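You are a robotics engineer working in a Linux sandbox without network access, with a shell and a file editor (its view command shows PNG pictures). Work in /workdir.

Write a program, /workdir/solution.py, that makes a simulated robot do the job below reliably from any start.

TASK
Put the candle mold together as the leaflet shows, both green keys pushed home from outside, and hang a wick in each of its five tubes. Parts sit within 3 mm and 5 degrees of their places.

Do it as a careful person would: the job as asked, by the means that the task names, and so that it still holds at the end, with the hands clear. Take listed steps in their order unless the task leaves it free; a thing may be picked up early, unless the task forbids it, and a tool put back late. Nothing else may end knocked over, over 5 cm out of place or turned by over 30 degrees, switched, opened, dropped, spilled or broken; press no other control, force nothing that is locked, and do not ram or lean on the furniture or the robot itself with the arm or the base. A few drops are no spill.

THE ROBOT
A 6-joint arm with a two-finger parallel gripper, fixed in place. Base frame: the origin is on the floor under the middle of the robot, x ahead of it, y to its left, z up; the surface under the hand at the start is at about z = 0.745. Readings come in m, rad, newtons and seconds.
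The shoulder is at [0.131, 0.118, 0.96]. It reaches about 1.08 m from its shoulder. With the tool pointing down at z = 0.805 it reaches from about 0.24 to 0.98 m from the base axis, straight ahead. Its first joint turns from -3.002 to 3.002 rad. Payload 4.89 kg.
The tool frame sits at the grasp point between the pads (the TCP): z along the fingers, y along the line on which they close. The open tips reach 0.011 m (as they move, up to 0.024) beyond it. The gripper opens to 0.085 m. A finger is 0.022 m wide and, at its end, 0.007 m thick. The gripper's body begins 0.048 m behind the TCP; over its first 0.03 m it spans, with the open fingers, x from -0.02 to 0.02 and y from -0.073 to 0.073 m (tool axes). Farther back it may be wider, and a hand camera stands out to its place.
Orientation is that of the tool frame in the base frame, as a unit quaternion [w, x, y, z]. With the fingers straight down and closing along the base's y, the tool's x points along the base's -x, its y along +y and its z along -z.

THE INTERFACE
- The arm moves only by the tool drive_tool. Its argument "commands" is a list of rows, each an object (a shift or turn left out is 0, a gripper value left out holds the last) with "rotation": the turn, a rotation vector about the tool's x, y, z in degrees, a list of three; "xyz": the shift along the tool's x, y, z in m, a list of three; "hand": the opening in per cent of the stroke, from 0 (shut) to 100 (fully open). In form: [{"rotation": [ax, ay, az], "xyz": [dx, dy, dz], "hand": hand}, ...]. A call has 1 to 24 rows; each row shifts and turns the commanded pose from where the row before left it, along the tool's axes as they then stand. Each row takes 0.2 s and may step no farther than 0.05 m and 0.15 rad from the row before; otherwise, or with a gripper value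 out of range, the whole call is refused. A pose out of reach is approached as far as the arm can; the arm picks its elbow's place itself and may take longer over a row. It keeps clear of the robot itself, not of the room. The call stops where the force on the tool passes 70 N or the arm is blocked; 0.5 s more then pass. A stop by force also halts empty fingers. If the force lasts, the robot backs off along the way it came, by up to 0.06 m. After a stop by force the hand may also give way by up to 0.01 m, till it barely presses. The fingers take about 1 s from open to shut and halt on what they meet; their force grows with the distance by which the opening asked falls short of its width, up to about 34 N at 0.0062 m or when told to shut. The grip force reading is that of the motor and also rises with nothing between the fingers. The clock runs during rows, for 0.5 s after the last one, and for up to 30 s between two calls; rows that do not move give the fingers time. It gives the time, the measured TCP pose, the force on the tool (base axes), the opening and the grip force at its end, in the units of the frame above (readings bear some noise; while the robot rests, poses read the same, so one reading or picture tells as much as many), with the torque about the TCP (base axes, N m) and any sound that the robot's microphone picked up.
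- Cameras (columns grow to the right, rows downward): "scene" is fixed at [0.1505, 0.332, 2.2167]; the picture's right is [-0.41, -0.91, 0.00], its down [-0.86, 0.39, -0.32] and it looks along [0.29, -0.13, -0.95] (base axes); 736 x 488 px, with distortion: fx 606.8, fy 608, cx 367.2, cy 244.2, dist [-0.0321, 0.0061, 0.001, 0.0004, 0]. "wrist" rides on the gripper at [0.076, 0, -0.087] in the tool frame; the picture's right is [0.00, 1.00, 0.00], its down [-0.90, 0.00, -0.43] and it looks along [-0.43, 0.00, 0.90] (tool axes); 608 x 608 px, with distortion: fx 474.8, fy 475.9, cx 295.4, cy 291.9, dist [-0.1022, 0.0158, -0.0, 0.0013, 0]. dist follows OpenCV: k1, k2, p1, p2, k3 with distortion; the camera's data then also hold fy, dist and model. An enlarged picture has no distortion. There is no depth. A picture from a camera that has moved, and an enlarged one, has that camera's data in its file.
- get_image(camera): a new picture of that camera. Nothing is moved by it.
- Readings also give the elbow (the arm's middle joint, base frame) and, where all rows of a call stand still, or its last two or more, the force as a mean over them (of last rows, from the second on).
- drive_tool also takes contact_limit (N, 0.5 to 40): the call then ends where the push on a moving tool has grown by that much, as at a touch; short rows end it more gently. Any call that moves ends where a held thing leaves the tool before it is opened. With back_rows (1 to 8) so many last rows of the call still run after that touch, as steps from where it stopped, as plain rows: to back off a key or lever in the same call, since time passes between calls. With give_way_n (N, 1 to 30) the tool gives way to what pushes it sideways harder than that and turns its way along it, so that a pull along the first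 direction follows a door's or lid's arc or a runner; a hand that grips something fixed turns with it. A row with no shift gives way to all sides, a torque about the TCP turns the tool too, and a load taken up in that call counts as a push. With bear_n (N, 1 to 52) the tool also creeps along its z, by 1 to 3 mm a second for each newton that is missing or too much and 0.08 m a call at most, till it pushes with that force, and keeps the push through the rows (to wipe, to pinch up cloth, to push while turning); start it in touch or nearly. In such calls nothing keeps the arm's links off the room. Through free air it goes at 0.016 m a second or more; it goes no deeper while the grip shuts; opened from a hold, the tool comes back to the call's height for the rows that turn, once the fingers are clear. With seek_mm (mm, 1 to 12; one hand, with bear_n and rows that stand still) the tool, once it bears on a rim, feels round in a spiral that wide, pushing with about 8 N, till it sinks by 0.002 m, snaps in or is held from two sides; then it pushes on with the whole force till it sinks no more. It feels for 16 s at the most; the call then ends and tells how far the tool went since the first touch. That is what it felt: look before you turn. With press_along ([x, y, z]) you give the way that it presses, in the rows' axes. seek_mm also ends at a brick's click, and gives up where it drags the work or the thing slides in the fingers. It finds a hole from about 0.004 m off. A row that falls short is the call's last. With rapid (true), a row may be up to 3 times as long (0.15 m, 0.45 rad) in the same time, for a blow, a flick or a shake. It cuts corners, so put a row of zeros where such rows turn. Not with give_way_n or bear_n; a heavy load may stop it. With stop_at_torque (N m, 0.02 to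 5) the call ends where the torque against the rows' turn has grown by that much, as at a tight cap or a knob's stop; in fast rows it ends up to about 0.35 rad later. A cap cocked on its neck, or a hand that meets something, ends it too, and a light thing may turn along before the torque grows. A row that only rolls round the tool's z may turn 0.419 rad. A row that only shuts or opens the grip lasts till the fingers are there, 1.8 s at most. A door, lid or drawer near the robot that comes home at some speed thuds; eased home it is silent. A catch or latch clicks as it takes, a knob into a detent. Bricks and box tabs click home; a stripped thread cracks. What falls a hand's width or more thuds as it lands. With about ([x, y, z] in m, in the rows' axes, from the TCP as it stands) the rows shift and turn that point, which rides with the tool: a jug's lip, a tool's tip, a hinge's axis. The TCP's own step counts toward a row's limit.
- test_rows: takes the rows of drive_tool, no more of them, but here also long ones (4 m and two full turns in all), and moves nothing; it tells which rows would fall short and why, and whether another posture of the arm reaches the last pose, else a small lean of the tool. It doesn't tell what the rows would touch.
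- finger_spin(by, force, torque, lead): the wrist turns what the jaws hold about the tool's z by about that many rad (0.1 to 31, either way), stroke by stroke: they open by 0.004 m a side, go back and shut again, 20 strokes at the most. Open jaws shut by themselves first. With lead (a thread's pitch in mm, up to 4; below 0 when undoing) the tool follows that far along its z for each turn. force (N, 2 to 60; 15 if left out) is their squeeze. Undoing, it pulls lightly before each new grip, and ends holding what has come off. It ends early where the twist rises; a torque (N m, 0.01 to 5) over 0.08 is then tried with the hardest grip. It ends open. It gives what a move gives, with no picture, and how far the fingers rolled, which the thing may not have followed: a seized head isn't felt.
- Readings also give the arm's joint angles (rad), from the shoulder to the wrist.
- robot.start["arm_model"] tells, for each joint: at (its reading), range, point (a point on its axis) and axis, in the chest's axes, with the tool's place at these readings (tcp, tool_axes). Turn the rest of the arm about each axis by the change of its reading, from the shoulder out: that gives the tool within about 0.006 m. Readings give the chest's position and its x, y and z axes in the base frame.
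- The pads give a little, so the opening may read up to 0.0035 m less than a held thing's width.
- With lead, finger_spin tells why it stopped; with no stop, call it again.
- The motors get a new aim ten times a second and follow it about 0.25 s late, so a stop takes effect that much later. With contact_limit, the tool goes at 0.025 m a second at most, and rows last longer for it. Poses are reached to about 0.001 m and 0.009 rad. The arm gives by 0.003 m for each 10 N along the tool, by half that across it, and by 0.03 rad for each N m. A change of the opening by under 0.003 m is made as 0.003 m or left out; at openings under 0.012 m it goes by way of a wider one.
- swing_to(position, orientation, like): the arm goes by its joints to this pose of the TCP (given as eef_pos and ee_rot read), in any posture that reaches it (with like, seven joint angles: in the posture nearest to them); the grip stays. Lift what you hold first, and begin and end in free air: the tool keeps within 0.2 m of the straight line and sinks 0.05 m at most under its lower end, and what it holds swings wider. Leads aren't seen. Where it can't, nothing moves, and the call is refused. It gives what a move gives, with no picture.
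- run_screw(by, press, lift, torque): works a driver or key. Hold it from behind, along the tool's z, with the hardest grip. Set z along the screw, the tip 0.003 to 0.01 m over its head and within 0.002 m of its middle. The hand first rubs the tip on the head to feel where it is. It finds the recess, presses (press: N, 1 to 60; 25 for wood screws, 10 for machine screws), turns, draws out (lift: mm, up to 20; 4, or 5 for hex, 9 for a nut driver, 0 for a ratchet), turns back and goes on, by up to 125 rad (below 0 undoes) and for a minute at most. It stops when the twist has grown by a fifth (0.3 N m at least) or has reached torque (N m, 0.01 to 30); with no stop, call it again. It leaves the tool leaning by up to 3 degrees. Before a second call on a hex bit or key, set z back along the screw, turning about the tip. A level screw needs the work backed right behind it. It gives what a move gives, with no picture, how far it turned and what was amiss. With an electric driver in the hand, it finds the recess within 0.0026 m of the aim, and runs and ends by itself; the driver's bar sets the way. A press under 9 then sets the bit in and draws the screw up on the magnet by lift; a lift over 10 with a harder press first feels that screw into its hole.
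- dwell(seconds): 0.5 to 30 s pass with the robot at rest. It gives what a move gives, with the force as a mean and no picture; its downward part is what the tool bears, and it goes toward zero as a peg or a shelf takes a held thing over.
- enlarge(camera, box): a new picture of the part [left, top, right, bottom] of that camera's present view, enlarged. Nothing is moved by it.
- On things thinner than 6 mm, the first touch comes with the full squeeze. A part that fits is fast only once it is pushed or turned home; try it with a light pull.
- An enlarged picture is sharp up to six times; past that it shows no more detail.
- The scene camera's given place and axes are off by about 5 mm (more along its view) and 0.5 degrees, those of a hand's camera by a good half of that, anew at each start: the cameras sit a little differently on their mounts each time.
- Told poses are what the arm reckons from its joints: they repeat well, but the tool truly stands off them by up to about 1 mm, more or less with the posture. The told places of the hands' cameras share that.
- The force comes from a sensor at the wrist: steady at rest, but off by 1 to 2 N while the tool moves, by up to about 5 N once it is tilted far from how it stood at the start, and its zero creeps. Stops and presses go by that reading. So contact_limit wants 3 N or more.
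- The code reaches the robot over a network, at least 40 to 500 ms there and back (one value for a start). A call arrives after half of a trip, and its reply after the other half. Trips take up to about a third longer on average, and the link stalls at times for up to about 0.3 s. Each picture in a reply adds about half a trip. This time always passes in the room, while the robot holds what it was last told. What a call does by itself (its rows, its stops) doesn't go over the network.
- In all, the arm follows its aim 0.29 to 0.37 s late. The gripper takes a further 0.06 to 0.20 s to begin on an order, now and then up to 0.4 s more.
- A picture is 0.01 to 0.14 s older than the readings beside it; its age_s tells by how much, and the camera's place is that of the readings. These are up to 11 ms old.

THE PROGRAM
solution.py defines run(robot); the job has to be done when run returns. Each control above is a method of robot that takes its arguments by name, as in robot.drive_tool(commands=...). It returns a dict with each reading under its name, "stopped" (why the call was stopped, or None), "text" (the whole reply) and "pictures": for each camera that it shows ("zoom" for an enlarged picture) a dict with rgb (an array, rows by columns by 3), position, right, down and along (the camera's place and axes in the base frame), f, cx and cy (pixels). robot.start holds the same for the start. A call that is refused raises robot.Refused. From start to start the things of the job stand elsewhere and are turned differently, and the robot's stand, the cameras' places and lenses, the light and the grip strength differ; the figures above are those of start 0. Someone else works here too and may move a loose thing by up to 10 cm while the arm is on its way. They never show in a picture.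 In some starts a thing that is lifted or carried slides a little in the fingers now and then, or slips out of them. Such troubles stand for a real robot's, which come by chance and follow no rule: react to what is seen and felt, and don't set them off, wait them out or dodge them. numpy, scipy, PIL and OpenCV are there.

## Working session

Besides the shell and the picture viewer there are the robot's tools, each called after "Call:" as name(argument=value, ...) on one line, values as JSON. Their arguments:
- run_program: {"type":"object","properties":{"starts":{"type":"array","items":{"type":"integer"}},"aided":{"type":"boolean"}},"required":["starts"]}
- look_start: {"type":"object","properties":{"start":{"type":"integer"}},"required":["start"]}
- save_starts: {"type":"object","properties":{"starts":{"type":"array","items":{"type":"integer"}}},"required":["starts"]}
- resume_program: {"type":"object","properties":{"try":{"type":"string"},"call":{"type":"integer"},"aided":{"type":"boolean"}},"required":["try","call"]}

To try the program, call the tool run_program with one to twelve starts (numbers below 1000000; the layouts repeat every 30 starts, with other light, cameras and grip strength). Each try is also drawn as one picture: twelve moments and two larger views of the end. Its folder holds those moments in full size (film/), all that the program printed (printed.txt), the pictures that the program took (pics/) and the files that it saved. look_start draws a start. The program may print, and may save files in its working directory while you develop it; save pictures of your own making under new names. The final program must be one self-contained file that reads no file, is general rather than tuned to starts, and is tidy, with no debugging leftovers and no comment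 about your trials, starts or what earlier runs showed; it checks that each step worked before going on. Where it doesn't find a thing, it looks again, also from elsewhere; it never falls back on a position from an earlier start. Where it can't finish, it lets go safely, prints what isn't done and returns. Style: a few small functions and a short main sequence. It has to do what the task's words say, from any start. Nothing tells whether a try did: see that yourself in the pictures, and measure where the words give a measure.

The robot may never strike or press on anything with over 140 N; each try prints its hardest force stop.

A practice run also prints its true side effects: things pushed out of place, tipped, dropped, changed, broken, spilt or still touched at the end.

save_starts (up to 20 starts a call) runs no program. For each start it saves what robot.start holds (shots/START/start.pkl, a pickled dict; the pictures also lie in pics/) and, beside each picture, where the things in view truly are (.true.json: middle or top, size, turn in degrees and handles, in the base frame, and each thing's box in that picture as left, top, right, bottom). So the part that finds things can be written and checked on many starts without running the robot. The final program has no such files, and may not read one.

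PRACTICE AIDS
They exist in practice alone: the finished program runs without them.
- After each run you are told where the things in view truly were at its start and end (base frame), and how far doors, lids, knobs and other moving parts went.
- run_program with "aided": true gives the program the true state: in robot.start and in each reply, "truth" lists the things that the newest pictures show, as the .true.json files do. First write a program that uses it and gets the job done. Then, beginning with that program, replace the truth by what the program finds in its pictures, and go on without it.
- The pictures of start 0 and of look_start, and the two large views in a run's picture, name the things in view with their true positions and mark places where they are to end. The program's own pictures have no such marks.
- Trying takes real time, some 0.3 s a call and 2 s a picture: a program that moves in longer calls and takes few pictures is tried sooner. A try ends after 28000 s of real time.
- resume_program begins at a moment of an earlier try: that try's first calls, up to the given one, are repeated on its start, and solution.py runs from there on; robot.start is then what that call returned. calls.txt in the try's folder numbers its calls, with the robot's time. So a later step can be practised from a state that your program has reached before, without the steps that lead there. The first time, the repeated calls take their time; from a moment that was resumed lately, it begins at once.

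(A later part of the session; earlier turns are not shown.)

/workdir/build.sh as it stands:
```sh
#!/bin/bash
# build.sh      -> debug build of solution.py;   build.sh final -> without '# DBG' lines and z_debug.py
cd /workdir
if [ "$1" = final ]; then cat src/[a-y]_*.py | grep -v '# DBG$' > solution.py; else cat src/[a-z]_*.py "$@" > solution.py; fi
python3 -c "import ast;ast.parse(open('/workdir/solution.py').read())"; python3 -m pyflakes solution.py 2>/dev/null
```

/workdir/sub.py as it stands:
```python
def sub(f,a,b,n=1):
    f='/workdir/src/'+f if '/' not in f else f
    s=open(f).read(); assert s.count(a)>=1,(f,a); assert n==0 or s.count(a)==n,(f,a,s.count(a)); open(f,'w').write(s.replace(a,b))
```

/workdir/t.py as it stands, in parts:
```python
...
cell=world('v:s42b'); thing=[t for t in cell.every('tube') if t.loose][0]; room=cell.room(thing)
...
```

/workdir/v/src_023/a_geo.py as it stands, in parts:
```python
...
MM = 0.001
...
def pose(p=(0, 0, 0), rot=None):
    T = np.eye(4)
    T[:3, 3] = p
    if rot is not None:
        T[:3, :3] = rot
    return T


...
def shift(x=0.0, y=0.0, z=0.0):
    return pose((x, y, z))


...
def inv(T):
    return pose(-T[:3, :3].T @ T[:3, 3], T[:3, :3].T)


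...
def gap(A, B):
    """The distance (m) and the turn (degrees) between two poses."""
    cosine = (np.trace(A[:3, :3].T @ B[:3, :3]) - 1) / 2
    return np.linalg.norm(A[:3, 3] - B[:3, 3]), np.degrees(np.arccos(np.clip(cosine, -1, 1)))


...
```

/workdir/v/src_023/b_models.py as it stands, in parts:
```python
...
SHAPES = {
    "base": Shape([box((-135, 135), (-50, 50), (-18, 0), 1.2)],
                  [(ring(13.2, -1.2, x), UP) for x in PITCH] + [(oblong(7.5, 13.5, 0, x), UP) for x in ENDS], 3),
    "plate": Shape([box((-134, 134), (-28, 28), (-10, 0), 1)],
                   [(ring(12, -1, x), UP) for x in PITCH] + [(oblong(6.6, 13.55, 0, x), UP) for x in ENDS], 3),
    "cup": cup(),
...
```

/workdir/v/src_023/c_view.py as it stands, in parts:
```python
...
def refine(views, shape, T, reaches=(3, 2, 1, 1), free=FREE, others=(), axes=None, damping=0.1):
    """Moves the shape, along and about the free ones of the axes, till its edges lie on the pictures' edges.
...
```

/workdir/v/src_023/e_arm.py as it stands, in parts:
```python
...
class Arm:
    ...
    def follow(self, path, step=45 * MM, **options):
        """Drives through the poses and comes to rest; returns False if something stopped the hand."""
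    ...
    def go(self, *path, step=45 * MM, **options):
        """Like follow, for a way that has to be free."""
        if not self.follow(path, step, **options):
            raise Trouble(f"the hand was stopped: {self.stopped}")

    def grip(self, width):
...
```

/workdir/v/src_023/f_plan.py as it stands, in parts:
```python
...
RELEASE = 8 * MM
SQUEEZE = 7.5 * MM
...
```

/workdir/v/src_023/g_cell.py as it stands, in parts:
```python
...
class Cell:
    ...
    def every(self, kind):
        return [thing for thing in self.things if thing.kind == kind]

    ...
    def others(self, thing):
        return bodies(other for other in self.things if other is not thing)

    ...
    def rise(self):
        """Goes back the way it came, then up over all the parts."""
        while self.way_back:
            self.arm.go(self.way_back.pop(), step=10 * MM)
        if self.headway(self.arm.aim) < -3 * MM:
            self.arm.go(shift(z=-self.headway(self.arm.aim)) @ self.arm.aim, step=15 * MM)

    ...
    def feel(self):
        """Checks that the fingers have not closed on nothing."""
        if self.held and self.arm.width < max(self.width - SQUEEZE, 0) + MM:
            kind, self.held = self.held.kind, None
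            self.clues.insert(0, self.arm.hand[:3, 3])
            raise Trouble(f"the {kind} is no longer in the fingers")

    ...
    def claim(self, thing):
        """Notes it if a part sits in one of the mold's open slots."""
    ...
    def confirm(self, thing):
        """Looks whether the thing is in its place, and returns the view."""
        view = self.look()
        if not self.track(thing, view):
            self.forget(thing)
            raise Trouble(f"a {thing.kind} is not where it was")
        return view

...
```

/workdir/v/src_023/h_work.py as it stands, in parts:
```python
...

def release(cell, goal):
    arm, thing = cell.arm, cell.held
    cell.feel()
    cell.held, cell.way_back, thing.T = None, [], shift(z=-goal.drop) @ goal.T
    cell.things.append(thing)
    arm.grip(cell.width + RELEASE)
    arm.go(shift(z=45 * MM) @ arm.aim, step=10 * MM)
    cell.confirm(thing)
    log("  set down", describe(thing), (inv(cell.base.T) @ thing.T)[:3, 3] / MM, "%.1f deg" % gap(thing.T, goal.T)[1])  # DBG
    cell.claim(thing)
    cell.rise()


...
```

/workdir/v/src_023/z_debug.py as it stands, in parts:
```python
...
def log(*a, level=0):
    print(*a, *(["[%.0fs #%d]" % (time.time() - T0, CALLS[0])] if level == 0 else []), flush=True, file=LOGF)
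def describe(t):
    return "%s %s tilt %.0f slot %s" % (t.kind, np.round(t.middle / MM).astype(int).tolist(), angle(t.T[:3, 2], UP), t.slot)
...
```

```bash
cd /workdir; export OMP_NUM_THREADS=1 OPENBLAS_NUM_THREADS=1
python3 - <<'E'
from sub import sub
sub('h_work.py','''def release(cell, goal):
    arm, thing = cell.arm, cell.held
    cell.feel()
    cell.held, cell.way_back, thing.T = None, [], shift(z=-goal.drop) @ goal.T
    cell.things.append(thing)
    arm.grip(cell.width + RELEASE)
    arm.go(shift(z=45 * MM) @ arm.aim, step=10 * MM)
    cell.confirm(thing)
    log("  set down", describe(thing), (inv(cell.base.T) @ thing.T)[:3, 3] / MM, "%.1f deg" % gap(thing.T, goal.T)[1])  # DBG
    cell.claim(thing)
    cell.rise()
''','''def let_go(cell, thing):
    """Opens the fingers and backs off; returns the view that shows the thing where it was left."""
    cell.arm.grip(cell.width + RELEASE)
    cell.arm.go(shift(z=45 * MM) @ cell.arm.aim, step=10 * MM)
    return cell.confirm(thing)


def centre_wick(cell, wick, goal, hand, view):
    """Takes a wick that hangs off the middle by its toggle again, where the hand left it, and shifts it."""
    arm, tube = cell.arm, next(tube for tube in cell.every("tube") if tube.slot == goal.slot)
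    for _ in range(3):
        mouth = refine([view], SHAPES["mouth"], tube.T, (2, 1, 1), (0, 1), cell.others(tube))
        miss = ((mouth + goal.T) / 2 - wick.T)[:3, 3] * (1, 1, 0)
        log("  centre: mouth", (mouth - tube.T)[:2, 3] / MM, "miss", miss[:2] / MM, level=1)  # DBG
        if not 1.3 * MM < np.linalg.norm(miss) < 6 * MM:
            break
        arm.go(hand, step=5 * MM, contact_limit=6)
        arm.grip(cell.width - SQUEEZE)
        hand, wick.T = pose(miss) @ arm.hand, pose(miss) @ wick.T
        arm.follow([shift(z=4 * MM) @ hand], 1.5 * MM)
        arm.follow([hand], 1.5 * MM, contact_limit=4)
        hand = arm.hand
        view = let_go(cell, wick)


def release(cell, goal):
    thing, hand = cell.held, cell.arm.hand
    cell.feel()
    cell.held, cell.way_back, thing.T = None, [], shift(z=-goal.drop) @ goal.T
    cell.things.append(thing)
    view = let_go(cell, thing)
    if thing.kind == "wick" and goal.slot is not None:
        centre_wick(cell, thing, goal, hand, view)
    log("  set down", describe(thing), (inv(cell.base.T) @ thing.T)[:3, 3] / MM, "%.1f deg" % gap(thing.T, goal.T)[1])  # DBG
    cell.claim(thing)
    cell.rise()
''')
E
./build.sh; ls runs/024_start69/*.pkl | tail -9; cat mkres.py; python3 mkres.py 024_start69 s439
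```

```text
runs/024_start69/s439.pkl
runs/024_start69/s458.pkl
runs/024_start69/s477.pkl
runs/024_start69/s496.pkl
runs/024_start69/s515.pkl
runs/024_start69/s534.pkl
runs/024_start69/s538.pkl
runs/024_start69/trouble0.pkl
runs/024_start69/trouble1.pkl
# mkres.py RUN DUMP [script.py]: builds solution.py so that it goes on from that dump
import sys,glob,pickle,zlib,base64,subprocess,numpy as np
exec(open('/workdir/rd.py').read())
d=rundir(sys.argv[1]); D=load(f'{d}/{sys.argv[2]}.pkl')
if 'joints' not in D:
    st=load('shots/%s/start.pkl'%d.split('start')[-1]); D.update(joints=vars(Kinematics(st)),parked=[False]*len(D['things']),offsets=[np.zeros(6)],aim=None,grip=D['width'],way_back=[],clues=[],call=0)
text=base64.b64encode(zlib.compress(pickle.dumps(D))).decode()
body=open(sys.argv[3]).read() if len(sys.argv)>3 else 'run0 = run\ndef go(cell):\n    global Cell\n    Cell.survey = lambda self: None\n    Cell = lambda robot: cell\n    run0(cell.arm.robot)\n'
open('v/resume.py','w').write('\n'+body+f'\ndef run(robot):\n    go(restore(robot, "{text}"))\n')
subprocess.run(['./build.sh','v/resume.py']); print(d.split('/')[-1],'call',D['call'])
024_start69 call 439
```

```bash
cd /workdir; ./build.sh; rm -rf v/src_025; cp -r src v/src_025; tail -5 solution.py | cut -c1-100
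```

```text
        cell.things.append(t)
    cell.base, cell.floor, cell.width, cell.way_back, cell.clues = cell.every("base")[0], D["floor"]
    cell.held = D["held"] and Thing(*D["held"])
    cell.taken = D["held"] and D["held"][1]
    return cell
```

Call:
run_program(starts=[72,73,74,75,76,77,78,79,80,81,82,83])

```text
start 72: the program ran to its end; ended at 1838 s after 765 calls; force stops 0; side effects: none; picture: runs/025_start72/film.png
truly, at the start (base frame, m): soapstone mold base middle [0.614, -0.138, 0.754], turned -6.0 degrees; rubber tip cup middle [0.53, 0.101, 0.765], turned 116.0 degrees; tin candle tube middle [0.72, 0.22, 0.814], turned -90.0 degrees; waxed wick middle [0.702, -0.369, 0.82], turned 7.0 degrees; rubber tip cup middle [0.594, 0.145, 0.765], turned -1.0 degrees; tin candle tube middle [0.674, -0.001, 0.81], turned 32.0 degrees; waxed wick middle [0.708, -0.419, 0.82], turned 7.0 degrees; rubber tip cup middle [0.49, 0.174, 0.753], turned 5.0 degrees; tin candle tube middle [0.622, 0.014, 0.81], turned -155.0 degrees; waxed wick middle [0.715, -0.468, 0.82], turned 7.0 degrees; rubber tip cup middle [0.617, 0.096, 0.765], turned -53.0 degrees; tin candle tube middle [0.694, 0.06, 0.769], turned -94.0 degrees; waxed wick middle [0.721, -0.518, 0.82], turned 7.0 degrees; rubber tip cup middle [0.51, 0.039, 0.758], turned -52.0 degrees; tin candle tube middle [0.57, -0.011, 0.81], turned 41.0 degrees; waxed wick middle [0.728, -0.568, 0.82], turned 7.0 degrees
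truly, at the end (base frame, m): soapstone mold base middle [0.614, -0.138, 0.754], turned -6.0 degrees; tin candle tube middle [0.686, -0.146, 0.812], turned -118.0 degrees; waxed wick middle [0.539, -0.131, 0.83], turned -93.0 degrees; tin candle tube middle [0.579, -0.134, 0.812], turned 27.0 degrees; waxed wick middle [0.614, -0.139, 0.83], turned -96.0 degrees; tin candle tube middle [0.65, -0.142, 0.812], turned -163.0 degrees; waxed wick middle [0.649, -0.143, 0.83], turned -96.0 degrees; tin candle tube middle [0.542, -0.131, 0.812], turned -179.0 degrees; waxed wick middle [0.686, -0.147, 0.83], turned -96.0 degrees; tin candle tube middle [0.614, -0.139, 0.812], turned 36.0 degrees; waxed wick middle [0.578, -0.134, 0.83], turned -96.0 degrees; walnut post middle [0.721, -0.149, 0.814], turned 174.0 degrees; green wooden key middle [0.723, -0.15, 0.863], turned -7.0 degrees; walnut post middle [0.507, -0.127, 0.814], turned -6.0 degrees; green wooden key middle [0.504, -0.127, 0.863], turned 174.0 degrees; oak top plank middle [0.614, -0.139, 0.848], turned -6.0 degrees
Setback: the plate cannot be set down as it sits in the fingers.
Setback: the fingers did not close on the key.
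Setback: the fingers did not close on the key.
Setback: the fingers did not close on the key.
Setback: the fingers did not close on the key.
Setback: the fingers did not close on the key.
Setback: a wick is not where it was.
Setback: the wick cannot be set down as it sits in the fingers.
Setback: the wick cannot be set down as it sits in the fingers.
Setback: a wick is not where it was.
Setback: a wick is not where it was.
The mold is together and all five wicks hang in it.

start 73: the program ran to its end; ended at 1337 s after 528 calls; force stops 0; side effects: none; picture: runs/025_start73/film.png
truly, at the start (base frame, m): soapstone mold base middle [0.65, -0.184, 0.754], turned -4.0 degrees; rubber tip cup middle [0.498, 0.284, 0.753], turned -135.0 degrees; tin candle tube middle [0.696, 0.295, 0.769], turned 89.0 degrees; waxed wick middle [0.729, -0.32, 0.82], turned -2.0 degrees; rubber tip cup middle [0.611, 0.205, 0.765], turned -53.0 degrees; tin candle tube middle [0.67, 0.214, 0.81], turned 11.0 degrees; waxed wick middle [0.726, -0.37, 0.82], turned -2.0 degrees; rubber tip cup middle [0.506, 0.226, 0.753], turned -94.0 degrees; tin candle tube middle [0.72, 0.22, 0.814], turned -90.0 degrees; waxed wick middle [0.724, -0.42, 0.82], turned -2.0 degrees; rubber tip cup middle [0.463, 0.226, 0.753], turned -122.0 degrees; tin candle tube middle [0.545, 0.126, 0.81], turned 84.0 degrees; waxed wick middle [0.722, -0.47, 0.82], turned -2.0 degrees; rubber tip cup middle [0.647, 0.105, 0.765], turned 20.0 degrees; tin candle tube middle [0.601, 0.156, 0.81], turned 34.0 degrees; waxed wick middle [0.72, -0.52, 0.82], turned -2.0 degrees
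truly, at the end (base frame, m): soapstone mold base middle [0.65, -0.184, 0.754], turned -4.0 degrees; tin candle tube middle [0.723, -0.19, 0.812], turned -132.0 degrees; waxed wick middle [0.651, -0.184, 0.83], turned -94.0 degrees; tin candle tube middle [0.616, -0.183, 0.812], turned -23.0 degrees; waxed wick middle [0.578, -0.179, 0.83], turned -94.0 degrees; tin candle tube middle [0.651, -0.185, 0.812], turned -131.0 degrees; waxed wick middle [0.723, -0.19, 0.83], turned -94.0 degrees; tin candle tube middle [0.58, -0.179, 0.812], turned 47.0 degrees; waxed wick middle [0.687, -0.186, 0.83], turned -94.0 degrees; tin candle tube middle [0.687, -0.187, 0.812], turned 3.0 degrees; waxed wick middle [0.616, -0.185, 0.83], turned -94.0 degrees; walnut post middle [0.758, -0.192, 0.814], turned -4.0 degrees; green wooden key middle [0.76, -0.193, 0.863], turned -4.0 degrees; walnut post middle [0.543, -0.177, 0.814], turned 176.0 degrees; green wooden key middle [0.542, -0.177, 0.863], turned 176.0 degrees; oak top plank middle [0.651, -0.185, 0.848], turned -4.0 degrees
The mold is together and all five wicks hang in it.

start 74: the program ran to its end; ended at 1135 s after 531 calls; force stops 0; side effects: none; picture: runs/025_start74/film.png
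truly, at the start (base frame, m): soapstone mold base middle [0.699, 0.139, 0.754], turned 30.0 degrees; rubber tip cup middle [0.649, 0.41, 0.765], turned -171.0 degrees; tin candle tube middle [0.733, 0.525, 0.81], turned -74.0 degrees; waxed wick middle [0.776, -0.113, 0.82], turned -4.0 degrees; rubber tip cup middle [0.702, 0.45, 0.765], turned 158.0 degrees; tin candle tube middle [0.626, 0.33, 0.81], turned 25.0 degrees; waxed wick middle [0.772, -0.163, 0.82], turned -4.0 degrees; rubber tip cup middle [0.573, 0.395, 0.765], turned 17.0 degrees; tin candle tube middle [0.573, 0.345, 0.81], turned 95.0 degrees; waxed wick middle [0.769, -0.213, 0.82], turned -4.0 degrees; rubber tip cup middle [0.69, 0.399, 0.765], turned -179.0 degrees; tin candle tube middle [0.77, 0.37, 0.814], turned -90.0 degrees; waxed wick middle [0.765, -0.263, 0.82], turned -4.0 degrees; rubber tip cup middle [0.676, 0.346, 0.765], turned -170.0 degrees; tin candle tube middle [0.77, 0.32, 0.814], turned -90.0 degrees; waxed wick middle [0.762, -0.313, 0.82], turned -4.0 degrees
truly, at the end (base frame, m): soapstone mold base middle [0.699, 0.139, 0.754], turned 30.0 degrees; tin candle tube middle [0.7, 0.14, 0.812], turned 127.0 degrees; waxed wick middle [0.668, 0.121, 0.83], turned -60.0 degrees; tin candle tube middle [0.638, 0.104, 0.812], turned 12.0 degrees; waxed wick middle [0.731, 0.158, 0.83], turned -60.0 degrees; tin candle tube middle [0.669, 0.121, 0.812], turned 73.0 degrees; waxed wick middle [0.638, 0.104, 0.83], turned -60.0 degrees; tin candle tube middle [0.732, 0.157, 0.812], turned -144.0 degrees; waxed wick middle [0.699, 0.14, 0.83], turned -60.0 degrees; tin candle tube middle [0.763, 0.175, 0.812], turned -98.0 degrees; waxed wick middle [0.763, 0.174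, 0.83], turned -60.0 degrees; walnut post middle [0.793, 0.192, 0.814], turned 30.0 degrees; green wooden key middle [0.604, 0.084, 0.863], turned -150.0 degrees; walnut post middle [0.606, 0.086, 0.814], turned 30.0 degrees; green wooden key middle [0.794, 0.194, 0.863], turned 30.0 degrees; oak top plank middle [0.7, 0.139, 0.848], turned 30.0 degrees
The mold is together and all five wicks hang in it.

start 75: the program ran to its end; ended at 1141 s after 559 calls; force stops 0; side effects: none; picture: runs/025_start75/film.png
truly, at the start (base frame, m): soapstone mold base middle [0.627, 0.069, 0.754], turned 150.0 degrees; rubber tip cup middle [0.478, 0.405, 0.753], turned -3.0 degrees; tin candle tube middle [0.72, 0.47, 0.814], turned -90.0 degrees; waxed wick middle [0.741, -0.174, 0.82], turned -10.0 degrees; rubber tip cup middle [0.498, 0.318, 0.753], turned -10.0 degrees; tin candle tube middle [0.72, 0.42, 0.814], turned -90.0 degrees; waxed wick middle [0.733, -0.224, 0.82], turned -10.0 degrees; rubber tip cup middle [0.551, 0.314, 0.765], turned 156.0 degrees; tin candle tube middle [0.72, 0.37, 0.814], turned -90.0 degrees; waxed wick middle [0.725, -0.273, 0.82], turned -10.0 degrees; rubber tip cup middle [0.501, 0.466, 0.753], turned 98.0 degrees; tin candle tube middle [0.633, 0.275, 0.81], turned 106.0 degrees; waxed wick middle [0.716, -0.322, 0.82], turned -10.0 degrees; rubber tip cup middle [0.674, 0.482, 0.765], turned -57.0 degrees; tin candle tube middle [0.532, 0.266, 0.81], turned 43.0 degrees; waxed wick middle [0.708, -0.372, 0.82], turned -10.0 degrees
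truly, at the end (base frame, m): soapstone mold base middle [0.627, 0.069, 0.754], turned 150.0 degrees; tin candle tube middle [0.659, 0.051, 0.812], turned -112.0 degrees; waxed wick middle [0.658, 0.051, 0.83], turned 60.0 degrees; tin candle tube middle [0.69, 0.033, 0.812], turned -149.0 degrees; waxed wick middle [0.564, 0.106, 0.83], turned 60.0 degrees; tin candle tube middle [0.626, 0.068, 0.812], turned -146.0 degrees; waxed wick middle [0.627, 0.07, 0.83], turned 60.0 degrees; tin candle tube middle [0.596, 0.087, 0.812], turned 53.0 degrees; waxed wick middle [0.689, 0.034, 0.83], turned 60.0 degrees; tin candle tube middle [0.564, 0.105, 0.812], turned 52.0 degrees; waxed wick middle [0.596, 0.088, 0.83], turned 60.0 degrees; walnut post middle [0.533, 0.122, 0.814], turned 150.0 degrees; green wooden key middle [0.531, 0.124, 0.863], turned 150.0 degrees; walnut post middle [0.72, 0.015, 0.814], turned -30.0 degrees; green wooden key middle [0.722, 0.015, 0.863], turned -30.0 degrees; oak top plank middle [0.627, 0.069, 0.848], turned -30.0 degrees
Setback: the hand was stopped: stopped in row 11: the held thing left the tool; the commanded pose is now the measured one.
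Setback: the hand was stopped: stopped in row 8: the held thing left the tool; the commanded pose is now the measured one.
Setback: the hand was stopped: stopped in row 5: the held thing left the tool; the commanded pose is now the measured one.
The mold is together and all five wicks hang in it.

start 76: the program ran to its end; ended at 1098 s after 488 calls; force stops 0; side effects: none; picture: runs/025_start76/film.png
truly, at the start (base frame, m): soapstone mold base middle [0.602, 0.095, 0.754], turned -25.0 degrees; rubber tip cup middle [0.622, 0.518, 0.765], turned 98.0 degrees; tin candle tube middle [0.684, 0.423, 0.81], turned 58.0 degrees; waxed wick middle [0.723, -0.118, 0.82], turned 2.0 degrees; rubber tip cup middle [0.522, 0.378, 0.765], turned -175.0 degrees; tin candle tube middle [0.597, 0.299, 0.81], turned -35.0 degrees; waxed wick middle [0.725, -0.168, 0.82], turned 2.0 degrees; rubber tip cup middle [0.605, 0.419, 0.765], turned -44.0 degrees; tin candle tube middle [0.67, 0.476, 0.81], turned 132.0 degrees; waxed wick middle [0.726, -0.218, 0.82], turned 2.0 degrees; rubber tip cup middle [0.552, 0.455, 0.765], turned 64.0 degrees; tin candle tube middle [0.72, 0.37, 0.814], turned -90.0 degrees; waxed wick middle [0.727, -0.268, 0.82], turned 2.0 degrees; rubber tip cup middle [0.653, 0.348, 0.765], turned -163.0 degrees; tin candle tube middle [0.542, 0.332, 0.81], turned 46.0 degrees; waxed wick middle [0.729, -0.318, 0.82], turned 2.0 degrees
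truly, at the end (base frame, m): soapstone mold base middle [0.602, 0.095, 0.754], turned -25.0 degrees; tin candle tube middle [0.57, 0.11, 0.812], turned 53.0 degrees; waxed wick middle [0.634, 0.08, 0.83], turned 65.0 degrees; tin candle tube middle [0.635, 0.079, 0.812], turned -53.0 degrees; waxed wick middle [0.569, 0.111, 0.83], turned 65.0 degrees; tin candle tube middle [0.538, 0.126, 0.812], turned 118.0 degrees; waxed wick middle [0.667, 0.065, 0.83], turned 65.0 degrees; tin candle tube middle [0.602, 0.095, 0.812], turned -107.0 degrees; waxed wick middle [0.602, 0.096, 0.83], turned 65.0 degrees; tin candle tube middle [0.667, 0.065, 0.812], turned 17.0 degrees; waxed wick middle [0.537, 0.125, 0.83], turned 65.0 degrees; walnut post middle [0.7, 0.05, 0.814], turned -25.0 degrees; green wooden key middle [0.503, 0.141, 0.863], turned 155.0 degrees; walnut post middle [0.505, 0.141, 0.814], turned 155.0 degrees; green wooden key middle [0.702, 0.049, 0.863], turned -25.0 degrees; oak top plank middle [0.602, 0.096, 0.848], turned -25.0 degrees
The mold is together and all five wicks hang in it.

start 77: the program ran to its end; ended at 1276 s after 516 calls; force stops 0; side effects: none; picture: runs/025_start77/film.png
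truly, at the start (base frame, m): soapstone mold base middle [0.587, 0.102, 0.754], turned 36.0 degrees; rubber tip cup middle [0.552, 0.454, 0.765], turned 138.0 degrees; tin candle tube middle [0.565, 0.317, 0.81], turned 168.0 degrees; waxed wick middle [0.712, -0.078, 0.82], turned 4.0 degrees; rubber tip cup middle [0.633, 0.441, 0.765], turned -142.0 degrees; tin candle tube middle [0.72, 0.47, 0.814], turned -90.0 degrees; waxed wick middle [0.715, -0.128, 0.82], turned 4.0 degrees; rubber tip cup middle [0.504, 0.435, 0.753], turned 125.0 degrees; tin candle tube middle [0.663, 0.515, 0.81], turned -51.0 degrees; waxed wick middle [0.718, -0.178, 0.82], turned 4.0 degrees; rubber tip cup middle [0.615, 0.381, 0.765], turned 128.0 degrees; tin candle tube middle [0.667, 0.325, 0.81], turned 41.0 degrees; waxed wick middle [0.722, -0.227, 0.82], turned 4.0 degrees; rubber tip cup middle [0.614, 0.32, 0.765], turned -27.0 degrees; tin candle tube middle [0.72, 0.32, 0.814], turned -90.0 degrees; waxed wick middle [0.725, -0.277, 0.82], turned 4.0 degrees
truly, at the end (base frame, m): soapstone mold base middle [0.587, 0.102, 0.754], turned 36.0 degrees; tin candle tube middle [0.529, 0.059, 0.812], turned 138.0 degrees; waxed wick middle [0.646, 0.144, 0.83], turned -54.0 degrees; tin candle tube middle [0.559, 0.08, 0.812], turned -107.0 degrees; waxed wick middle [0.529, 0.059, 0.83], turned -54.0 degrees; tin candle tube middle [0.587, 0.101, 0.812], turned -87.0 degrees; waxed wick middle [0.587, 0.102, 0.83], turned -54.0 degrees; tin candle tube middle [0.617, 0.123, 0.812], turned 20.0 degrees; waxed wick middle [0.617, 0.122, 0.83], turned -54.0 degrees; tin candle tube middle [0.646, 0.144, 0.812], turned -106.0 degrees; waxed wick middle [0.559, 0.079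, 0.83], turned -54.0 degrees; walnut post middle [0.674, 0.165, 0.814], turned 36.0 degrees; green wooden key middle [0.676, 0.166, 0.863], turned 36.0 degrees; walnut post middle [0.499, 0.038, 0.814], turned -144.0 degrees; green wooden key middle [0.498, 0.037, 0.863], turned -144.0 degrees; oak top plank middle [0.588, 0.101, 0.848], turned 36.0 degrees
Setback: a cup is not where it was.
The mold is together and all five wicks hang in it.

start 78: the program ran to its end; ended at 1141 s after 554 calls; force stops 0; side effects: none; picture: runs/025_start78/film.png
truly, at the start (base frame, m): soapstone mold base middle [0.669, 0.066, 0.754], turned -78.0 degrees; rubber tip cup middle [0.557, 0.462, 0.753], turned 105.0 degrees; tin candle tube middle [0.77, 0.47, 0.814], turned -90.0 degrees; waxed wick middle [0.795, -0.166, 0.82], turned -7.0 degrees; rubber tip cup middle [0.696, 0.446, 0.765], turned -86.0 degrees; tin candle tube middle [0.637, 0.483, 0.81], turned -137.0 degrees; waxed wick middle [0.789, -0.216, 0.82], turned -7.0 degrees; rubber tip cup middle [0.69, 0.37, 0.765], turned -90.0 degrees; tin candle tube middle [0.593, 0.242, 0.81], turned -22.0 degrees; waxed wick middle [0.783, -0.266, 0.82], turned -7.0 degrees; rubber tip cup middle [0.646, 0.361, 0.765], turned -66.0 degrees; tin candle tube middle [0.77, 0.32, 0.814], turned -90.0 degrees; waxed wick middle [0.778, -0.315, 0.82], turned -7.0 degrees; rubber tip cup middle [0.713, 0.312, 0.765], turned -106.0 degrees; tin candle tube middle [0.719, 0.262, 0.81], turned 40.0 degrees; waxed wick middle [0.772, -0.365, 0.82], turned -7.0 degrees
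truly, at the end (base frame, m): soapstone mold base middle [0.669, 0.066, 0.754], turned -78.0 degrees; rubber tip cup middle [0.684, -0.005, 0.763], turned -123.0 degrees; tin candle tube middle [0.67, 0.066, 0.812], turned -170.0 degrees; waxed wick middle [0.663, 0.101, 0.83], turned 12.0 degrees; rubber tip cup middle [0.662, 0.101, 0.763], turned -45.0 degrees; tin candle tube middle [0.655, 0.136, 0.812], turned 141.0 degrees; waxed wick middle [0.684, -0.005, 0.83], turned 12.0 degrees; rubber tip cup middle [0.654, 0.136, 0.763], turned -96.0 degrees; tin candle tube middle [0.685, -0.005, 0.812], turned -117.0 degrees; waxed wick middle [0.67, 0.066, 0.83], turned 12.0 degrees; rubber tip cup middle [0.668, 0.066, 0.763], turned -138.0 degrees; tin candle tube middle [0.663, 0.1, 0.812], turned -162.0 degrees; waxed wick middle [0.655, 0.136, 0.83], turned 12.0 degrees; rubber tip cup middle [0.677, 0.031, 0.763], turned -105.0 degrees; tin candle tube middle [0.678, 0.03, 0.812], turned -26.0 degrees; waxed wick middle [0.677, 0.031, 0.83], turned 12.0 degrees
Setback: the hand was stopped: stopped in row 7: the held thing left the tool; the commanded pose is now the measured one.
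The mold is together and all five wicks hang in it.

start 79: the program ran to its end; ended at 1024 s after 500 calls; force stops 0; side effects: none; picture: runs/025_start79/film.png
truly, at the start (base frame, m): soapstone mold base middle [0.717, 0.006, 0.754], turned -25.0 degrees; rubber tip cup middle [0.714, 0.273, 0.765], turned -144.0 degrees; tin candle tube middle [0.777, 0.317, 0.81], turned 180.0 degrees; waxed wick middle [0.82, -0.211, 0.82], turned -3.0 degrees; rubber tip cup middle [0.74, 0.37, 0.765], turned -90.0 degrees; tin candle tube middle [0.82, 0.37, 0.814], turned -90.0 degrees; waxed wick middle [0.817, -0.261, 0.82], turned -3.0 degrees; rubber tip cup middle [0.583, 0.27, 0.753], turned 17.0 degrees; tin candle tube middle [0.657, 0.25, 0.81], turned -66.0 degrees; waxed wick middle [0.814, -0.311, 0.82], turned -3.0 degrees; rubber tip cup middle [0.605, 0.315, 0.753], turned 12.0 degrees; tin candle tube middle [0.82, 0.27, 0.814], turned -90.0 degrees; waxed wick middle [0.811, -0.361, 0.82], turned -3.0 degrees; rubber tip cup middle [0.762, 0.224, 0.765], turned 166.0 degrees; tin candle tube middle [0.82, 0.22, 0.814], turned -90.0 degrees; waxed wick middle [0.809, -0.411, 0.82], turned -3.0 degrees
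truly, at the end (base frame, m): soapstone mold base middle [0.717, 0.006, 0.754], turned -25.0 degrees; tin candle tube middle [0.718, 0.006, 0.812], turned -176.0 degrees; waxed wick middle [0.75, -0.009, 0.83], turned 65.0 degrees; tin candle tube middle [0.686, 0.022, 0.812], turned -108.0 degrees; waxed wick middle [0.653, 0.036, 0.83], turned 65.0 degrees; tin candle tube middle [0.784, -0.025, 0.812], turned -84.0 degrees; waxed wick middle [0.717, 0.006, 0.83], turned 65.0 degrees; tin candle tube middle [0.75, -0.009, 0.812], turned -153.0 degrees; waxed wick middle [0.783, -0.024, 0.83], turned 65.0 degrees; tin candle tube middle [0.653, 0.037, 0.812], turned -108.0 degrees; waxed wick middle [0.685, 0.022, 0.83], turned 65.0 degrees; walnut post middle [0.62, 0.052, 0.814], turned 155.0 degrees; green wooden key middle [0.817, -0.04, 0.863], turned -25.0 degrees; walnut post middle [0.815, -0.04, 0.814], turned 155.0 degrees; green wooden key middle [0.618, 0.053, 0.863], turned 155.0 degrees; oak top plank middle [0.718, 0.006, 0.848], turned 155.0 degrees
The mold is together and all five wicks hang in it.

start 80: the program ran to its end; ended at 1051 s after 467 calls; force stops 0; side effects: none; picture: runs/025_start80/film.png
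truly, at the start (base frame, m): soapstone mold base middle [0.696, 0.152, 0.754], turned -41.0 degrees; rubber tip cup middle [0.75, 0.412, 0.765], turned -176.0 degrees; tin candle tube middle [0.82, 0.57, 0.814], turned -90.0 degrees; waxed wick middle [0.862, -0.061, 0.82], turned -6.0 degrees; rubber tip cup middle [0.753, 0.479, 0.765], turned 25.0 degrees; tin candle tube middle [0.82, 0.52, 0.814], turned -90.0 degrees; waxed wick middle [0.857, -0.111, 0.82], turned -6.0 degrees; rubber tip cup middle [0.666, 0.512, 0.765], turned -8.0 degrees; tin candle tube middle [0.82, 0.47, 0.814], turned -90.0 degrees; waxed wick middle [0.851, -0.161, 0.82], turned -6.0 degrees; rubber tip cup middle [0.605, 0.503, 0.753], turned -164.0 degrees; tin candle tube middle [0.82, 0.42, 0.814], turned -90.0 degrees; waxed wick middle [0.846, -0.21, 0.82], turned -6.0 degrees; rubber tip cup middle [0.627, 0.37, 0.765], turned 94.0 degrees; tin candle tube middle [0.82, 0.37, 0.814], turned -90.0 degrees; waxed wick middle [0.84, -0.26, 0.82], turned -6.0 degrees
truly, at the end (base frame, m): soapstone mold base middle [0.696, 0.152, 0.754], turned -41.0 degrees; rubber tip cup middle [0.669, 0.176, 0.763], turned 142.0 degrees; tin candle tube middle [0.641, 0.199, 0.812], turned -148.0 degrees; waxed wick middle [0.696, 0.152, 0.83], turned 49.0 degrees; rubber tip cup middle [0.696, 0.152, 0.763], turned -121.0 degrees; tin candle tube middle [0.696, 0.153, 0.812], turned -160.0 degrees; waxed wick middle [0.641, 0.199, 0.83], turned 49.0 degrees; rubber tip cup middle [0.642, 0.198, 0.763], turned 62.0 degrees; tin candle tube middle [0.724, 0.129, 0.812], turned 163.0 degrees; waxed wick middle [0.67, 0.177, 0.83], turned 49.0 degrees; rubber tip cup middle [0.751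, 0.104, 0.763], turned -161.0 degrees; tin candle tube middle [0.67, 0.177, 0.812], turned -147.0 degrees; waxed wick middle [0.75, 0.105, 0.83], turned 49.0 degrees; rubber tip cup middle [0.724, 0.129, 0.763], turned 21.0 degrees; tin candle tube middle [0.751, 0.104, 0.812], turned -154.0 degrees; waxed wick middle [0.725, 0.13, 0.83], turned 49.0 degrees
The mold is together and all five wicks hang in it.

start 81: the program ran to its end; ended at 1047 s after 523 calls; force stops 0; side effects: none; picture: runs/025_start81/film.png
truly, at the start (base frame, m): soapstone mold base middle [0.62, 0.007, 0.754], turned -22.0 degrees; rubber tip cup middle [0.49, 0.344, 0.753], turned 106.0 degrees; tin candle tube middle [0.72, 0.42, 0.814], turned -90.0 degrees; waxed wick middle [0.714, -0.195, 0.82], turned 2.0 degrees; rubber tip cup middle [0.626, 0.419, 0.765], turned -25.0 degrees; tin candle tube middle [0.72, 0.37, 0.814], turned -90.0 degrees; waxed wick middle [0.715, -0.245, 0.82], turned 2.0 degrees; rubber tip cup middle [0.598, 0.316, 0.765], turned 3.0 degrees; tin candle tube middle [0.72, 0.32, 0.814], turned -90.0 degrees; waxed wick middle [0.717, -0.295, 0.82], turned 2.0 degrees; rubber tip cup middle [0.502, 0.283, 0.753], turned 67.0 degrees; tin candle tube middle [0.663, 0.268, 0.81], turned 166.0 degrees; waxed wick middle [0.718, -0.345, 0.82], turned 2.0 degrees; rubber tip cup middle [0.615, 0.196, 0.765], turned -67.0 degrees; tin candle tube middle [0.562, 0.212, 0.81], turned -36.0 degrees; waxed wick middle [0.72, -0.395, 0.82], turned 2.0 degrees
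truly, at the end (base frame, m): soapstone mold base middle [0.62, 0.007, 0.754], turned -22.0 degrees; tin candle tube middle [0.687, -0.021, 0.812], turned -128.0 degrees; waxed wick middle [0.621, 0.007, 0.83], turned 68.0 degrees; rubber tip cup middle [0.62, 0.007, 0.763], turned -56.0 degrees; tin candle tube middle [0.653, -0.007, 0.812], turned -165.0 degrees; waxed wick middle [0.686, -0.021, 0.83], turned 68.0 degrees; rubber tip cup middle [0.654, -0.008, 0.763], turned -25.0 degrees; tin candle tube middle [0.619, 0.007, 0.812], turned -149.0 degrees; waxed wick middle [0.554, 0.034, 0.83], turned 68.0 degrees; rubber tip cup middle [0.587, 0.021, 0.763], turned 78.0 degrees; tin candle tube middle [0.587, 0.02, 0.812], turned 159.0 degrees; waxed wick middle [0.586, 0.021, 0.83], turned 68.0 degrees; rubber tip cup middle [0.687, -0.021, 0.763], turned -89.0 degrees; tin candle tube middle [0.554, 0.033, 0.812], turned -54.0 degrees; waxed wick middle [0.654, -0.006, 0.83], turned 68.0 degrees; walnut post middle [0.72, -0.033, 0.814], turned 158.0 degrees
The mold is together and all five wicks hang in it.

start 82: the program ran to its end; ended at 1158 s after 523 calls; force stops 0; side effects: none; picture: runs/025_start82/film.png
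truly, at the start (base frame, m): soapstone mold base middle [0.725, -0.014, 0.754], turned 15.0 degrees; rubber tip cup middle [0.716, 0.419, 0.765], turned 149.0 degrees; tin candle tube middle [0.78, 0.377, 0.81], turned -176.0 degrees; waxed wick middle [0.806, -0.171, 0.82], turned 5.0 degrees; rubber tip cup middle [0.74, 0.37, 0.765], turned -90.0 degrees; tin candle tube middle [0.761, 0.259, 0.81], turned 177.0 degrees; waxed wick middle [0.811, -0.221, 0.82], turned 5.0 degrees; rubber tip cup middle [0.691, 0.32, 0.765], turned 47.0 degrees; tin candle tube middle [0.82, 0.32, 0.814], turned -90.0 degrees; waxed wick middle [0.815, -0.271, 0.82], turned 5.0 degrees; rubber tip cup middle [0.577, 0.396, 0.753], turned -167.0 degrees; tin candle tube middle [0.82, 0.27, 0.814], turned -90.0 degrees; waxed wick middle [0.82, -0.321, 0.82], turned 5.0 degrees; rubber tip cup middle [0.766, 0.302, 0.765], turned -179.0 degrees; tin candle tube middle [0.656, 0.229, 0.81], turned 73.0 degrees; waxed wick middle [0.824, -0.37, 0.82], turned 5.0 degrees
truly, at the end (base frame, m): soapstone mold base middle [0.725, -0.014, 0.754], turned 15.0 degrees; tin candle tube middle [0.691, -0.025, 0.812], turned 177.0 degrees; waxed wick middle [0.761, -0.005, 0.83], turned -75.0 degrees; tin candle tube middle [0.795, 0.005, 0.812], turned -157.0 degrees; waxed wick middle [0.655, -0.032, 0.83], turned -75.0 degrees; tin candle tube middle [0.726, -0.014, 0.812], turned -160.0 degrees; waxed wick middle [0.796, 0.004, 0.83], turned -75.0 degrees; tin candle tube middle [0.761, -0.005, 0.812], turned -157.0 degrees; waxed wick middle [0.691, -0.025, 0.83], turned -75.0 degrees; tin candle tube middle [0.657, -0.033, 0.812], turned 53.0 degrees; waxed wick middle [0.725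, -0.013, 0.83], turned -75.0 degrees; walnut post middle [0.83, 0.014, 0.814], turned -165.0 degrees; green wooden key middle [0.62, -0.043, 0.863], turned -164.0 degrees; walnut post middle [0.621, -0.043, 0.814], turned -164.0 degrees; green wooden key middle [0.831, 0.014, 0.863], turned 15.0 degrees; oak top plank middle [0.726, -0.014, 0.848], turned -165.0 degrees
Setback: a key is not where it was.
The mold is together and all five wicks hang in it.

start 83: the program ran to its end; ended at 1104 s after 496 calls; force stops 0; side effects: none; picture: runs/025_start83/film.png
truly, at the start (base frame, m): soapstone mold base middle [0.668, 0.071, 0.754], turned -27.0 degrees; rubber tip cup middle [0.69, 0.47, 0.765], turned -90.0 degrees; tin candle tube middle [0.647, 0.305, 0.81], turned -4.0 degrees; waxed wick middle [0.77, -0.1, 0.82], turned 2.0 degrees; rubber tip cup middle [0.69, 0.42, 0.765], turned -90.0 degrees; tin candle tube middle [0.77, 0.42, 0.814], turned -90.0 degrees; waxed wick middle [0.772, -0.15, 0.82], turned 2.0 degrees; rubber tip cup middle [0.623, 0.402, 0.765], turned -42.0 degrees; tin candle tube middle [0.77, 0.37, 0.814], turned -90.0 degrees; waxed wick middle [0.774, -0.2, 0.82], turned 2.0 degrees; rubber tip cup middle [0.544, 0.424, 0.753], turned -135.0 degrees; tin candle tube middle [0.59, 0.484, 0.81], turned 103.0 degrees; waxed wick middle [0.776, -0.25, 0.82], turned 2.0 degrees; rubber tip cup middle [0.621, 0.248, 0.765], turned -10.0 degrees; tin candle tube middle [0.673, 0.261, 0.81], turned 81.0 degrees; waxed wick middle [0.779, -0.3, 0.82], turned 2.0 degrees
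truly, at the end (base frame, m): soapstone mold base middle [0.668, 0.071, 0.754], turned -27.0 degrees; tin candle tube middle [0.701, 0.054, 0.812], turned 26.0 degrees; waxed wick middle [0.7, 0.055, 0.83], turned 63.0 degrees; tin candle tube middle [0.605, 0.104, 0.812], turned -109.0 degrees; waxed wick middle [0.635, 0.088, 0.83], turned 63.0 degrees; tin candle tube middle [0.637, 0.088, 0.812], turned -154.0 degrees; waxed wick middle [0.604, 0.105, 0.83], turned 63.0 degrees; tin candle tube middle [0.733, 0.038, 0.812], turned 71.0 degrees; waxed wick middle [0.732, 0.038, 0.83], turned 63.0 degrees; tin candle tube middle [0.669, 0.072, 0.812], turned 63.0 degrees; waxed wick middle [0.669, 0.072, 0.83], turned 63.0 degrees; walnut post middle [0.764, 0.022, 0.814], turned -27.0 degrees; green wooden key middle [0.571, 0.121, 0.863], turned 153.0 degrees; walnut post middle [0.572, 0.12, 0.814], turned 153.0 degrees; green wooden key middle [0.766, 0.021, 0.863], turned -27.0 degrees; oak top plank middle [0.669, 0.071, 0.848], turned -27.0 degrees
The mold is together and all five wicks hang in it.
```

```bash
cd /workdir; awk '/plan wick/{p=1} p' runs/025_start72/log.txt | grep -vE "^    (drive|look)|tactic" | cut -c1-160 | head -150
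```

```text
plan wick [722, -519, 820] tilt 0 slot None cost 0.10 tip [0.  0.  3.5] slant 0 way 1 [1962s #528]
    grip 21.0 -> 21.6 F [0.2 0.4 1.1] 
  track wick [ 0.2 -0.1  0. ] 1.3 deg, score 0.60
TROUBLE a wick is not where it was [1967s #531]
search [ 0.7 -0.5  0.8] {'wick': 1} [1967s #531]
  correct wick tray [-0.   0.1  0. ] 0.01 deg 0.66 -> 0.66
  found wick [734, -516, 819] tilt 0 slot None [1981s #539]
plan wick [729, -568, 819] tilt 0 slot None cost 0.45 tip [-0.4  0.   6.6] slant 15 way 1 [1982s #539]
    grip 21.0 -> 21.6 F [ 0.4 -0.5  0.7] 
  track wick [0.8 0.5 0. ] 0.7 deg, score 0.75
  track wick [ 0.1 -0.5  0. ] 0.2 deg, score 0.95
    grip 1.5 -> 9.2 F [0.4 0.1 0. ] 
  gripped 9.2 of 9.0, off -0.5 0.4
  held wick [-0.3  1.1 -0.4] [-0.   0.2 -0. ] score 0.78
  held wick [ 1.6  0.9 -0.9] [-0.   2.6 -0. ] score 0.81
  anchor base [-0.3 -0.2  0. ] 0.00 deg 57 0.88
  held wick [ 0.5  1.8 -0.6] [-0.   1.3 -0. ] score 0.74
  anchor base [ 0.2 -0.   0. ] 0.00 deg 14 0.64
  anchor base [ 0.2 -0.   0. ] 0.01 deg 14 0.64
  home: short by 73.6 F [-0.6 -0.3  1.3] stopped
  held wick [-0.1  0.4 -0.4] [0.  0.5 0. ] score 0.78
  anchor base [ 0.1 -0.1  0. ] 0.00 deg 47 0.86
  anchor base [ 0.1 -0.   0. ] 0.11 deg 47 0.85
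  home: short by 73.7 F [ 0.  -0.6  1.1] stopped
  held wick [-0.   0.5  1.6] [-0. -1.  0.] score 0.93
  anchor base [ 0.1 -0.3  0. ] 0.00 deg 101 0.93
  home: short by 83.5 F [-0.3 -0.4  1.7] stopped
  held wick [-0.5 -0.6 -0.3] [-0. -0. -0.] score 0.96
  anchor base [0.  0.1 0. ] 0.00 deg 102 0.93
  home: short by 85.4 F [-0.6 -0.5  1.2] stopped
  held wick [-6.5 -1.1 -3.7] [0.  0.1 0. ] score 1.05
  anchor base [0.  0.2 0. ] 0.00 deg 101 0.93
TROUBLE the wick cannot be set down as it sits in the fingers [2053s #568]
  held wick [-6.4 -1.1 -3.7] [0.  0.2 0. ] score 0.89
    grip 21.0 -> 20.9 F [0.2 0.  1.3] 
search [ 0.4 -0.6  0.8] {'wick': 1} [2076s #576]
  correct wick tray [2.1 0.8 0. ] 0.08 deg 0.59 -> 0.57
  found wick [443, -695, 748] tilt 90 slot None [2091s #584]
plan wick [702, -370, 820] tilt 0 slot None cost 0.07 tip [0.  0.  3.5] slant 0 way 1 [2091s #584]
    grip 21.0 -> 20.9 F [ 0.6 -0.3  0.6] 
  track wick [ 0.2 -0.5  0. ] 2.8 deg, score 0.72
  track wick [ 0.2 -0.4  0. ] 0.9 deg, score 0.89
    grip 1.5 -> 8.8 F [0.7 0.3 1.1] 
  gripped 8.8 of 9.0, off 0.2 -0.5
  held wick [ 0.7 -0.2 -0.5] [-0.   1.8 -0. ] score 0.82
  held wick [-4.  -0.7 -2.2] [0.  4.4 0. ] score 1.08
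  anchor base [-0.2  0.   0. ] 0.00 deg 121 0.78
  held wick [-4.  -0.8 -2.2] [0.  4.6 0. ] score 1.01
  anchor base [-0.2  0.2  0. ] 0.00 deg 104 0.93
TROUBLE the wick cannot be set down as it sits in the fingers [2124s #597]
  held wick [-2.6 -0.8 -1.3] [-0.   6.9  0. ] score 1.23
    grip 21.0 -> 20.9 F [ 0.4 -0.5  0.6] 
search [0.4 0.2 0.8] {'wick': 1} [2150s #605]
  correct tube tray [2.1 0.6 0. ] 0.66 deg 0.55 -> 0.54
  found wick [261, 305, 748] tilt 90 slot None [2166s #613]
plan wick [716, -469, 820] tilt 0 slot None cost 0.09 tip [0.  0.  3.5] slant 0 way 1 [2166s #613]
    grip 21.0 -> 20.9 F [ 0.7 -0.1  0.3] 
  track wick [-0.3 -0.1  0. ] 0.8 deg, score 0.56
TROUBLE a wick is not where it was [2174s #617]
search [ 0.7 -0.5  0.8] {'wick': 1} [2174s #617]
  correct wick tray [-0.1 -0.3  0. ] 0.05 deg 0.61 -> 0.65
  found wick [728, -467, 819] tilt 0 slot None [2189s #625]
plan wick [709, -419, 820] tilt 0 slot None cost 0.09 tip [0.  0.  3.5] slant 0 way 1 [2190s #625]
    grip 21.0 -> 20.9 F [0.1 0.  0.6] 
  track wick [-0.  -0.3  0. ] 0.8 deg, score 0.58
TROUBLE a wick is not where it was [2195s #628]
search [ 0.7 -0.4  0.8] {'wick': 1} [2195s #628]
  correct wick tray [ 0.1 -0.5  0. ] 0.03 deg 0.61 -> 0.62
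  found wick [721, -418, 819] tilt 1 slot None [2212s #636]
plan wick [734, -516, 819] tilt 0 slot None cost 0.15 tip [0.  0.  3.5] slant 0 way 1 [2212s #636]
    grip 21.0 -> 20.9 F [ 0.4 -0.4  0.2] 
  track wick [ 0.  -0.4  0. ] 0.1 deg, score 1.26
  track wick [ 0.1 -0.7  0. ] 0.1 deg, score 1.32
    grip 1.5 -> 8.8 F [ 0.8 -0.1  1.2] 
  gripped 8.8 of 9.0, off -0.2 -0.3
  held wick [-1.2 -0.6 -0.2] [ 0.  -1.1 -0. ] score 1.25
  held wick [ 0.8 -0.6  2.4] [0.  0.3 0. ] score 1.22
  anchor base [ 0.3 -1.   0. ] 0.00 deg 121 0.89
  held wick [-0.5 -0.7  1.6] [ 0.  -1.4  0. ] score 1.22
  anchor base [-0.3  0.1  0. ] 0.00 deg 104 0.90
  home: short by 2.7 F [0.3 1.  1.6] stopped
    grip 17.0 -> 16.8 F [0.7 0.3 0.7] 
  track wick [-0.2 -0.7  0. ] 0.3 deg, score 1.31
  centre: mouth [-0.2  1. ] miss [0.1 1.2]
  set down wick [686, -148, 829] tilt 0 slot None [-71.9   0.7 102. ] 0.3 deg [2270s #655]
plan wick [728, -467, 819] tilt 0 slot None cost 0.16 tip [0.  0.  3.5] slant 0 way 1 [2270s #655]
    grip 21.0 -> 20.9 F [ 0.8 -0.4  0.2] 
  track wick [-0.  -0.5  0. ] 0.1 deg, score 1.23
  track wick [ 0.2 -0.5  0. ] 0.1 deg, score 1.21
    grip 1.5 -> 9.2 F [1.3 0.9 1.1] 
  gripped 9.2 of 9.0, off 0.1 0.2
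  held wick [-0.9  0.2 -0.3] [ 0.  -0.5  0. ] score 1.09
  held wick [ 2.5 -0.6  0.9] [ 0.   1.6 -0. ] score 1.17
  anchor base [0.3 0.1 0. ] 0.00 deg 121 0.78
  held wick [ 1.  -0.5  1.2] [ 0.  -0.4  0. ] score 1.23
  anchor base [-0.5 -0.3  0. ] 0.00 deg 123 0.82
  home: short by 5.9 F [0.8 0.6 0.8] stopped
  held wick [ 1.  -0.6  1.1] [ 0.  -0.4 -0. ] score 1.21
  anchor base [0.2 0.1 0. ] 0.00 deg 123 0.89
  home: short by 6.0 F [ 0.6 -0.2  1.4] stopped
  held wick [ 0.8 -0.7  1.5] [ 0.  -0.4  0. ] score 1.29
  anchor base [0.  0.1 0. ] 0.00 deg 123 0.79
  home: short by 8.2 F [0.2 0.1 1.8] stopped
  held wick [ 0.7 -0.7  1.5] [-0.  -0.4  0. ] score 1.27
  anchor base [0.1 0.9 0. ] 0.00 deg 123 0.82
  home: short by 2.8 F [0.6 0.9 1.9] stopped
    grip 17.0 -> 16.8 F [0.4 0.3 1.2] 
  track wick [-1.2 -0.7  0. ] 0.1 deg, score 1.29
  centre: mouth [-0.3  0.2] miss [1.  0.8]
  set down wick [649, -144, 829] tilt 0 slot None [-34.9   0.8 102. ] 0.1 deg [2383s #689]
plan wick [721, -418, 819] tilt 1 slot None cost 0.17 tip [0.  0.  3.5] slant 0 way 1 [2383s #689]
    grip 21.0 -> 20.9 F [ 1.  -0.4  0.4] 
  track wick [-0.2 -0.3  0. ] 0.1 deg, score 1.22
  track wick [-0.  -0.4  0. ] 0.0 deg, score 1.09
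    grip 1.5 -> 9.2 F [0.5 0.  0.9] 
  gripped 9.2 of 9.0, off -0.2 -0.1
  held wick [-0.4  0.1 -0.1] [ 0.  -0.4  0. ] score 1.06
  held wick [-0.3  0.4 -0.1] [ 0.  -0.3 -0. ] score 1.10
  anchor base [ 0.3 -0.1  0. ] 0.00 deg 123 0.84
  held wick [-0.2  0.2 -0.1] [-0.  -0.2 -0. ] score 1.10
  anchor base [-0.3 -0.1  0. ] 0.00 deg 123 0.73
  home: short by 1.7 F [ 1.  -0.2  1.6] stopped
    grip 17.0 -> 16.8 F [ 0.6 -0.4  0.8] 
  track wick [-1.  -0.1  0. ] 0.1 deg, score 1.28
  centre: mouth [-0.2 -0.1] miss [0.9 0.1]
  set down wick [614, -140, 829] tilt 0 slot None [  1.    0.2 102. ] 0.1 deg [2439s #708]
plan wick [443, -695, 748] tilt 90 slot None cost 1.87 tip [ 0.  -3.   2.8] slant 60 way 1 [2441s #708]
    grip 42.0 -> 42.0 F [0.3 0.  0.3] 
  track wick [-0.4  1.1  0. ] 1.1 deg, score 1.38
  track wick [-0.   0.6  0. ] 0.1 deg, score 1.41
    grip 22.5 -> 30.0 F [ 0.2 -0.1 -0.3] 
  gripped 30.0 of 30.0, off 0.4 -0.2
  held wick [ 0.4 -0.6  0.9] [-0.   0.6  0. ] score 1.36
  held wick [-0.1 -0.9  0.4] [ 0.  -0.5  0. ] score 1.12
  anchor base [0. 0. 0.] 0.00 deg 0 0.00
  anchor base [0. 0. 0.] 0.00 deg 0 0.00
  held wick [ 0.1 -0.9  0. ] [ 0.   0.1 -0. ] score 1.22
  anchor base [0. 0. 0.] 0.00 deg 0 0.00
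  anchor base [0. 0. 0.] 0.00 deg 0 0.00
  home: short by 5.5 F [ 0.2  0.  -3. ] stopped
  held wick [ 3.6 -1.1  3.6] [0.  1.7 0. ] score 1.16
  anchor base [0. 0. 0.] 0.00 deg 0 0.00
  anchor base [0. 0. 0.] 0.00 deg 0 0.00
  home: short by 0.5 F [ 0.2  0.2 -3.1] stopped
    grip 38.0 -> 37.9 F [ 0.  -0.2 -3.8] 
  track wick [2.2 1.  0. ] 1.2 deg, score 1.25
  centre: mouth [ 2.9 -0.1] miss [-0.8 -1. ]
  set down wick [581, -135, 829] tilt 0 slot None [ 33.9  -1.2 102. ] 1.2 deg [2532s #733]
plan wick [261, 305, 748] tilt 90 slot None cost 1.96 tip [0.  3.  2.8] slant 60 way 1 [2535s #734]
    grip 42.0 -> 42.0 F [ 0.5 -0.2 -4. ] 
```

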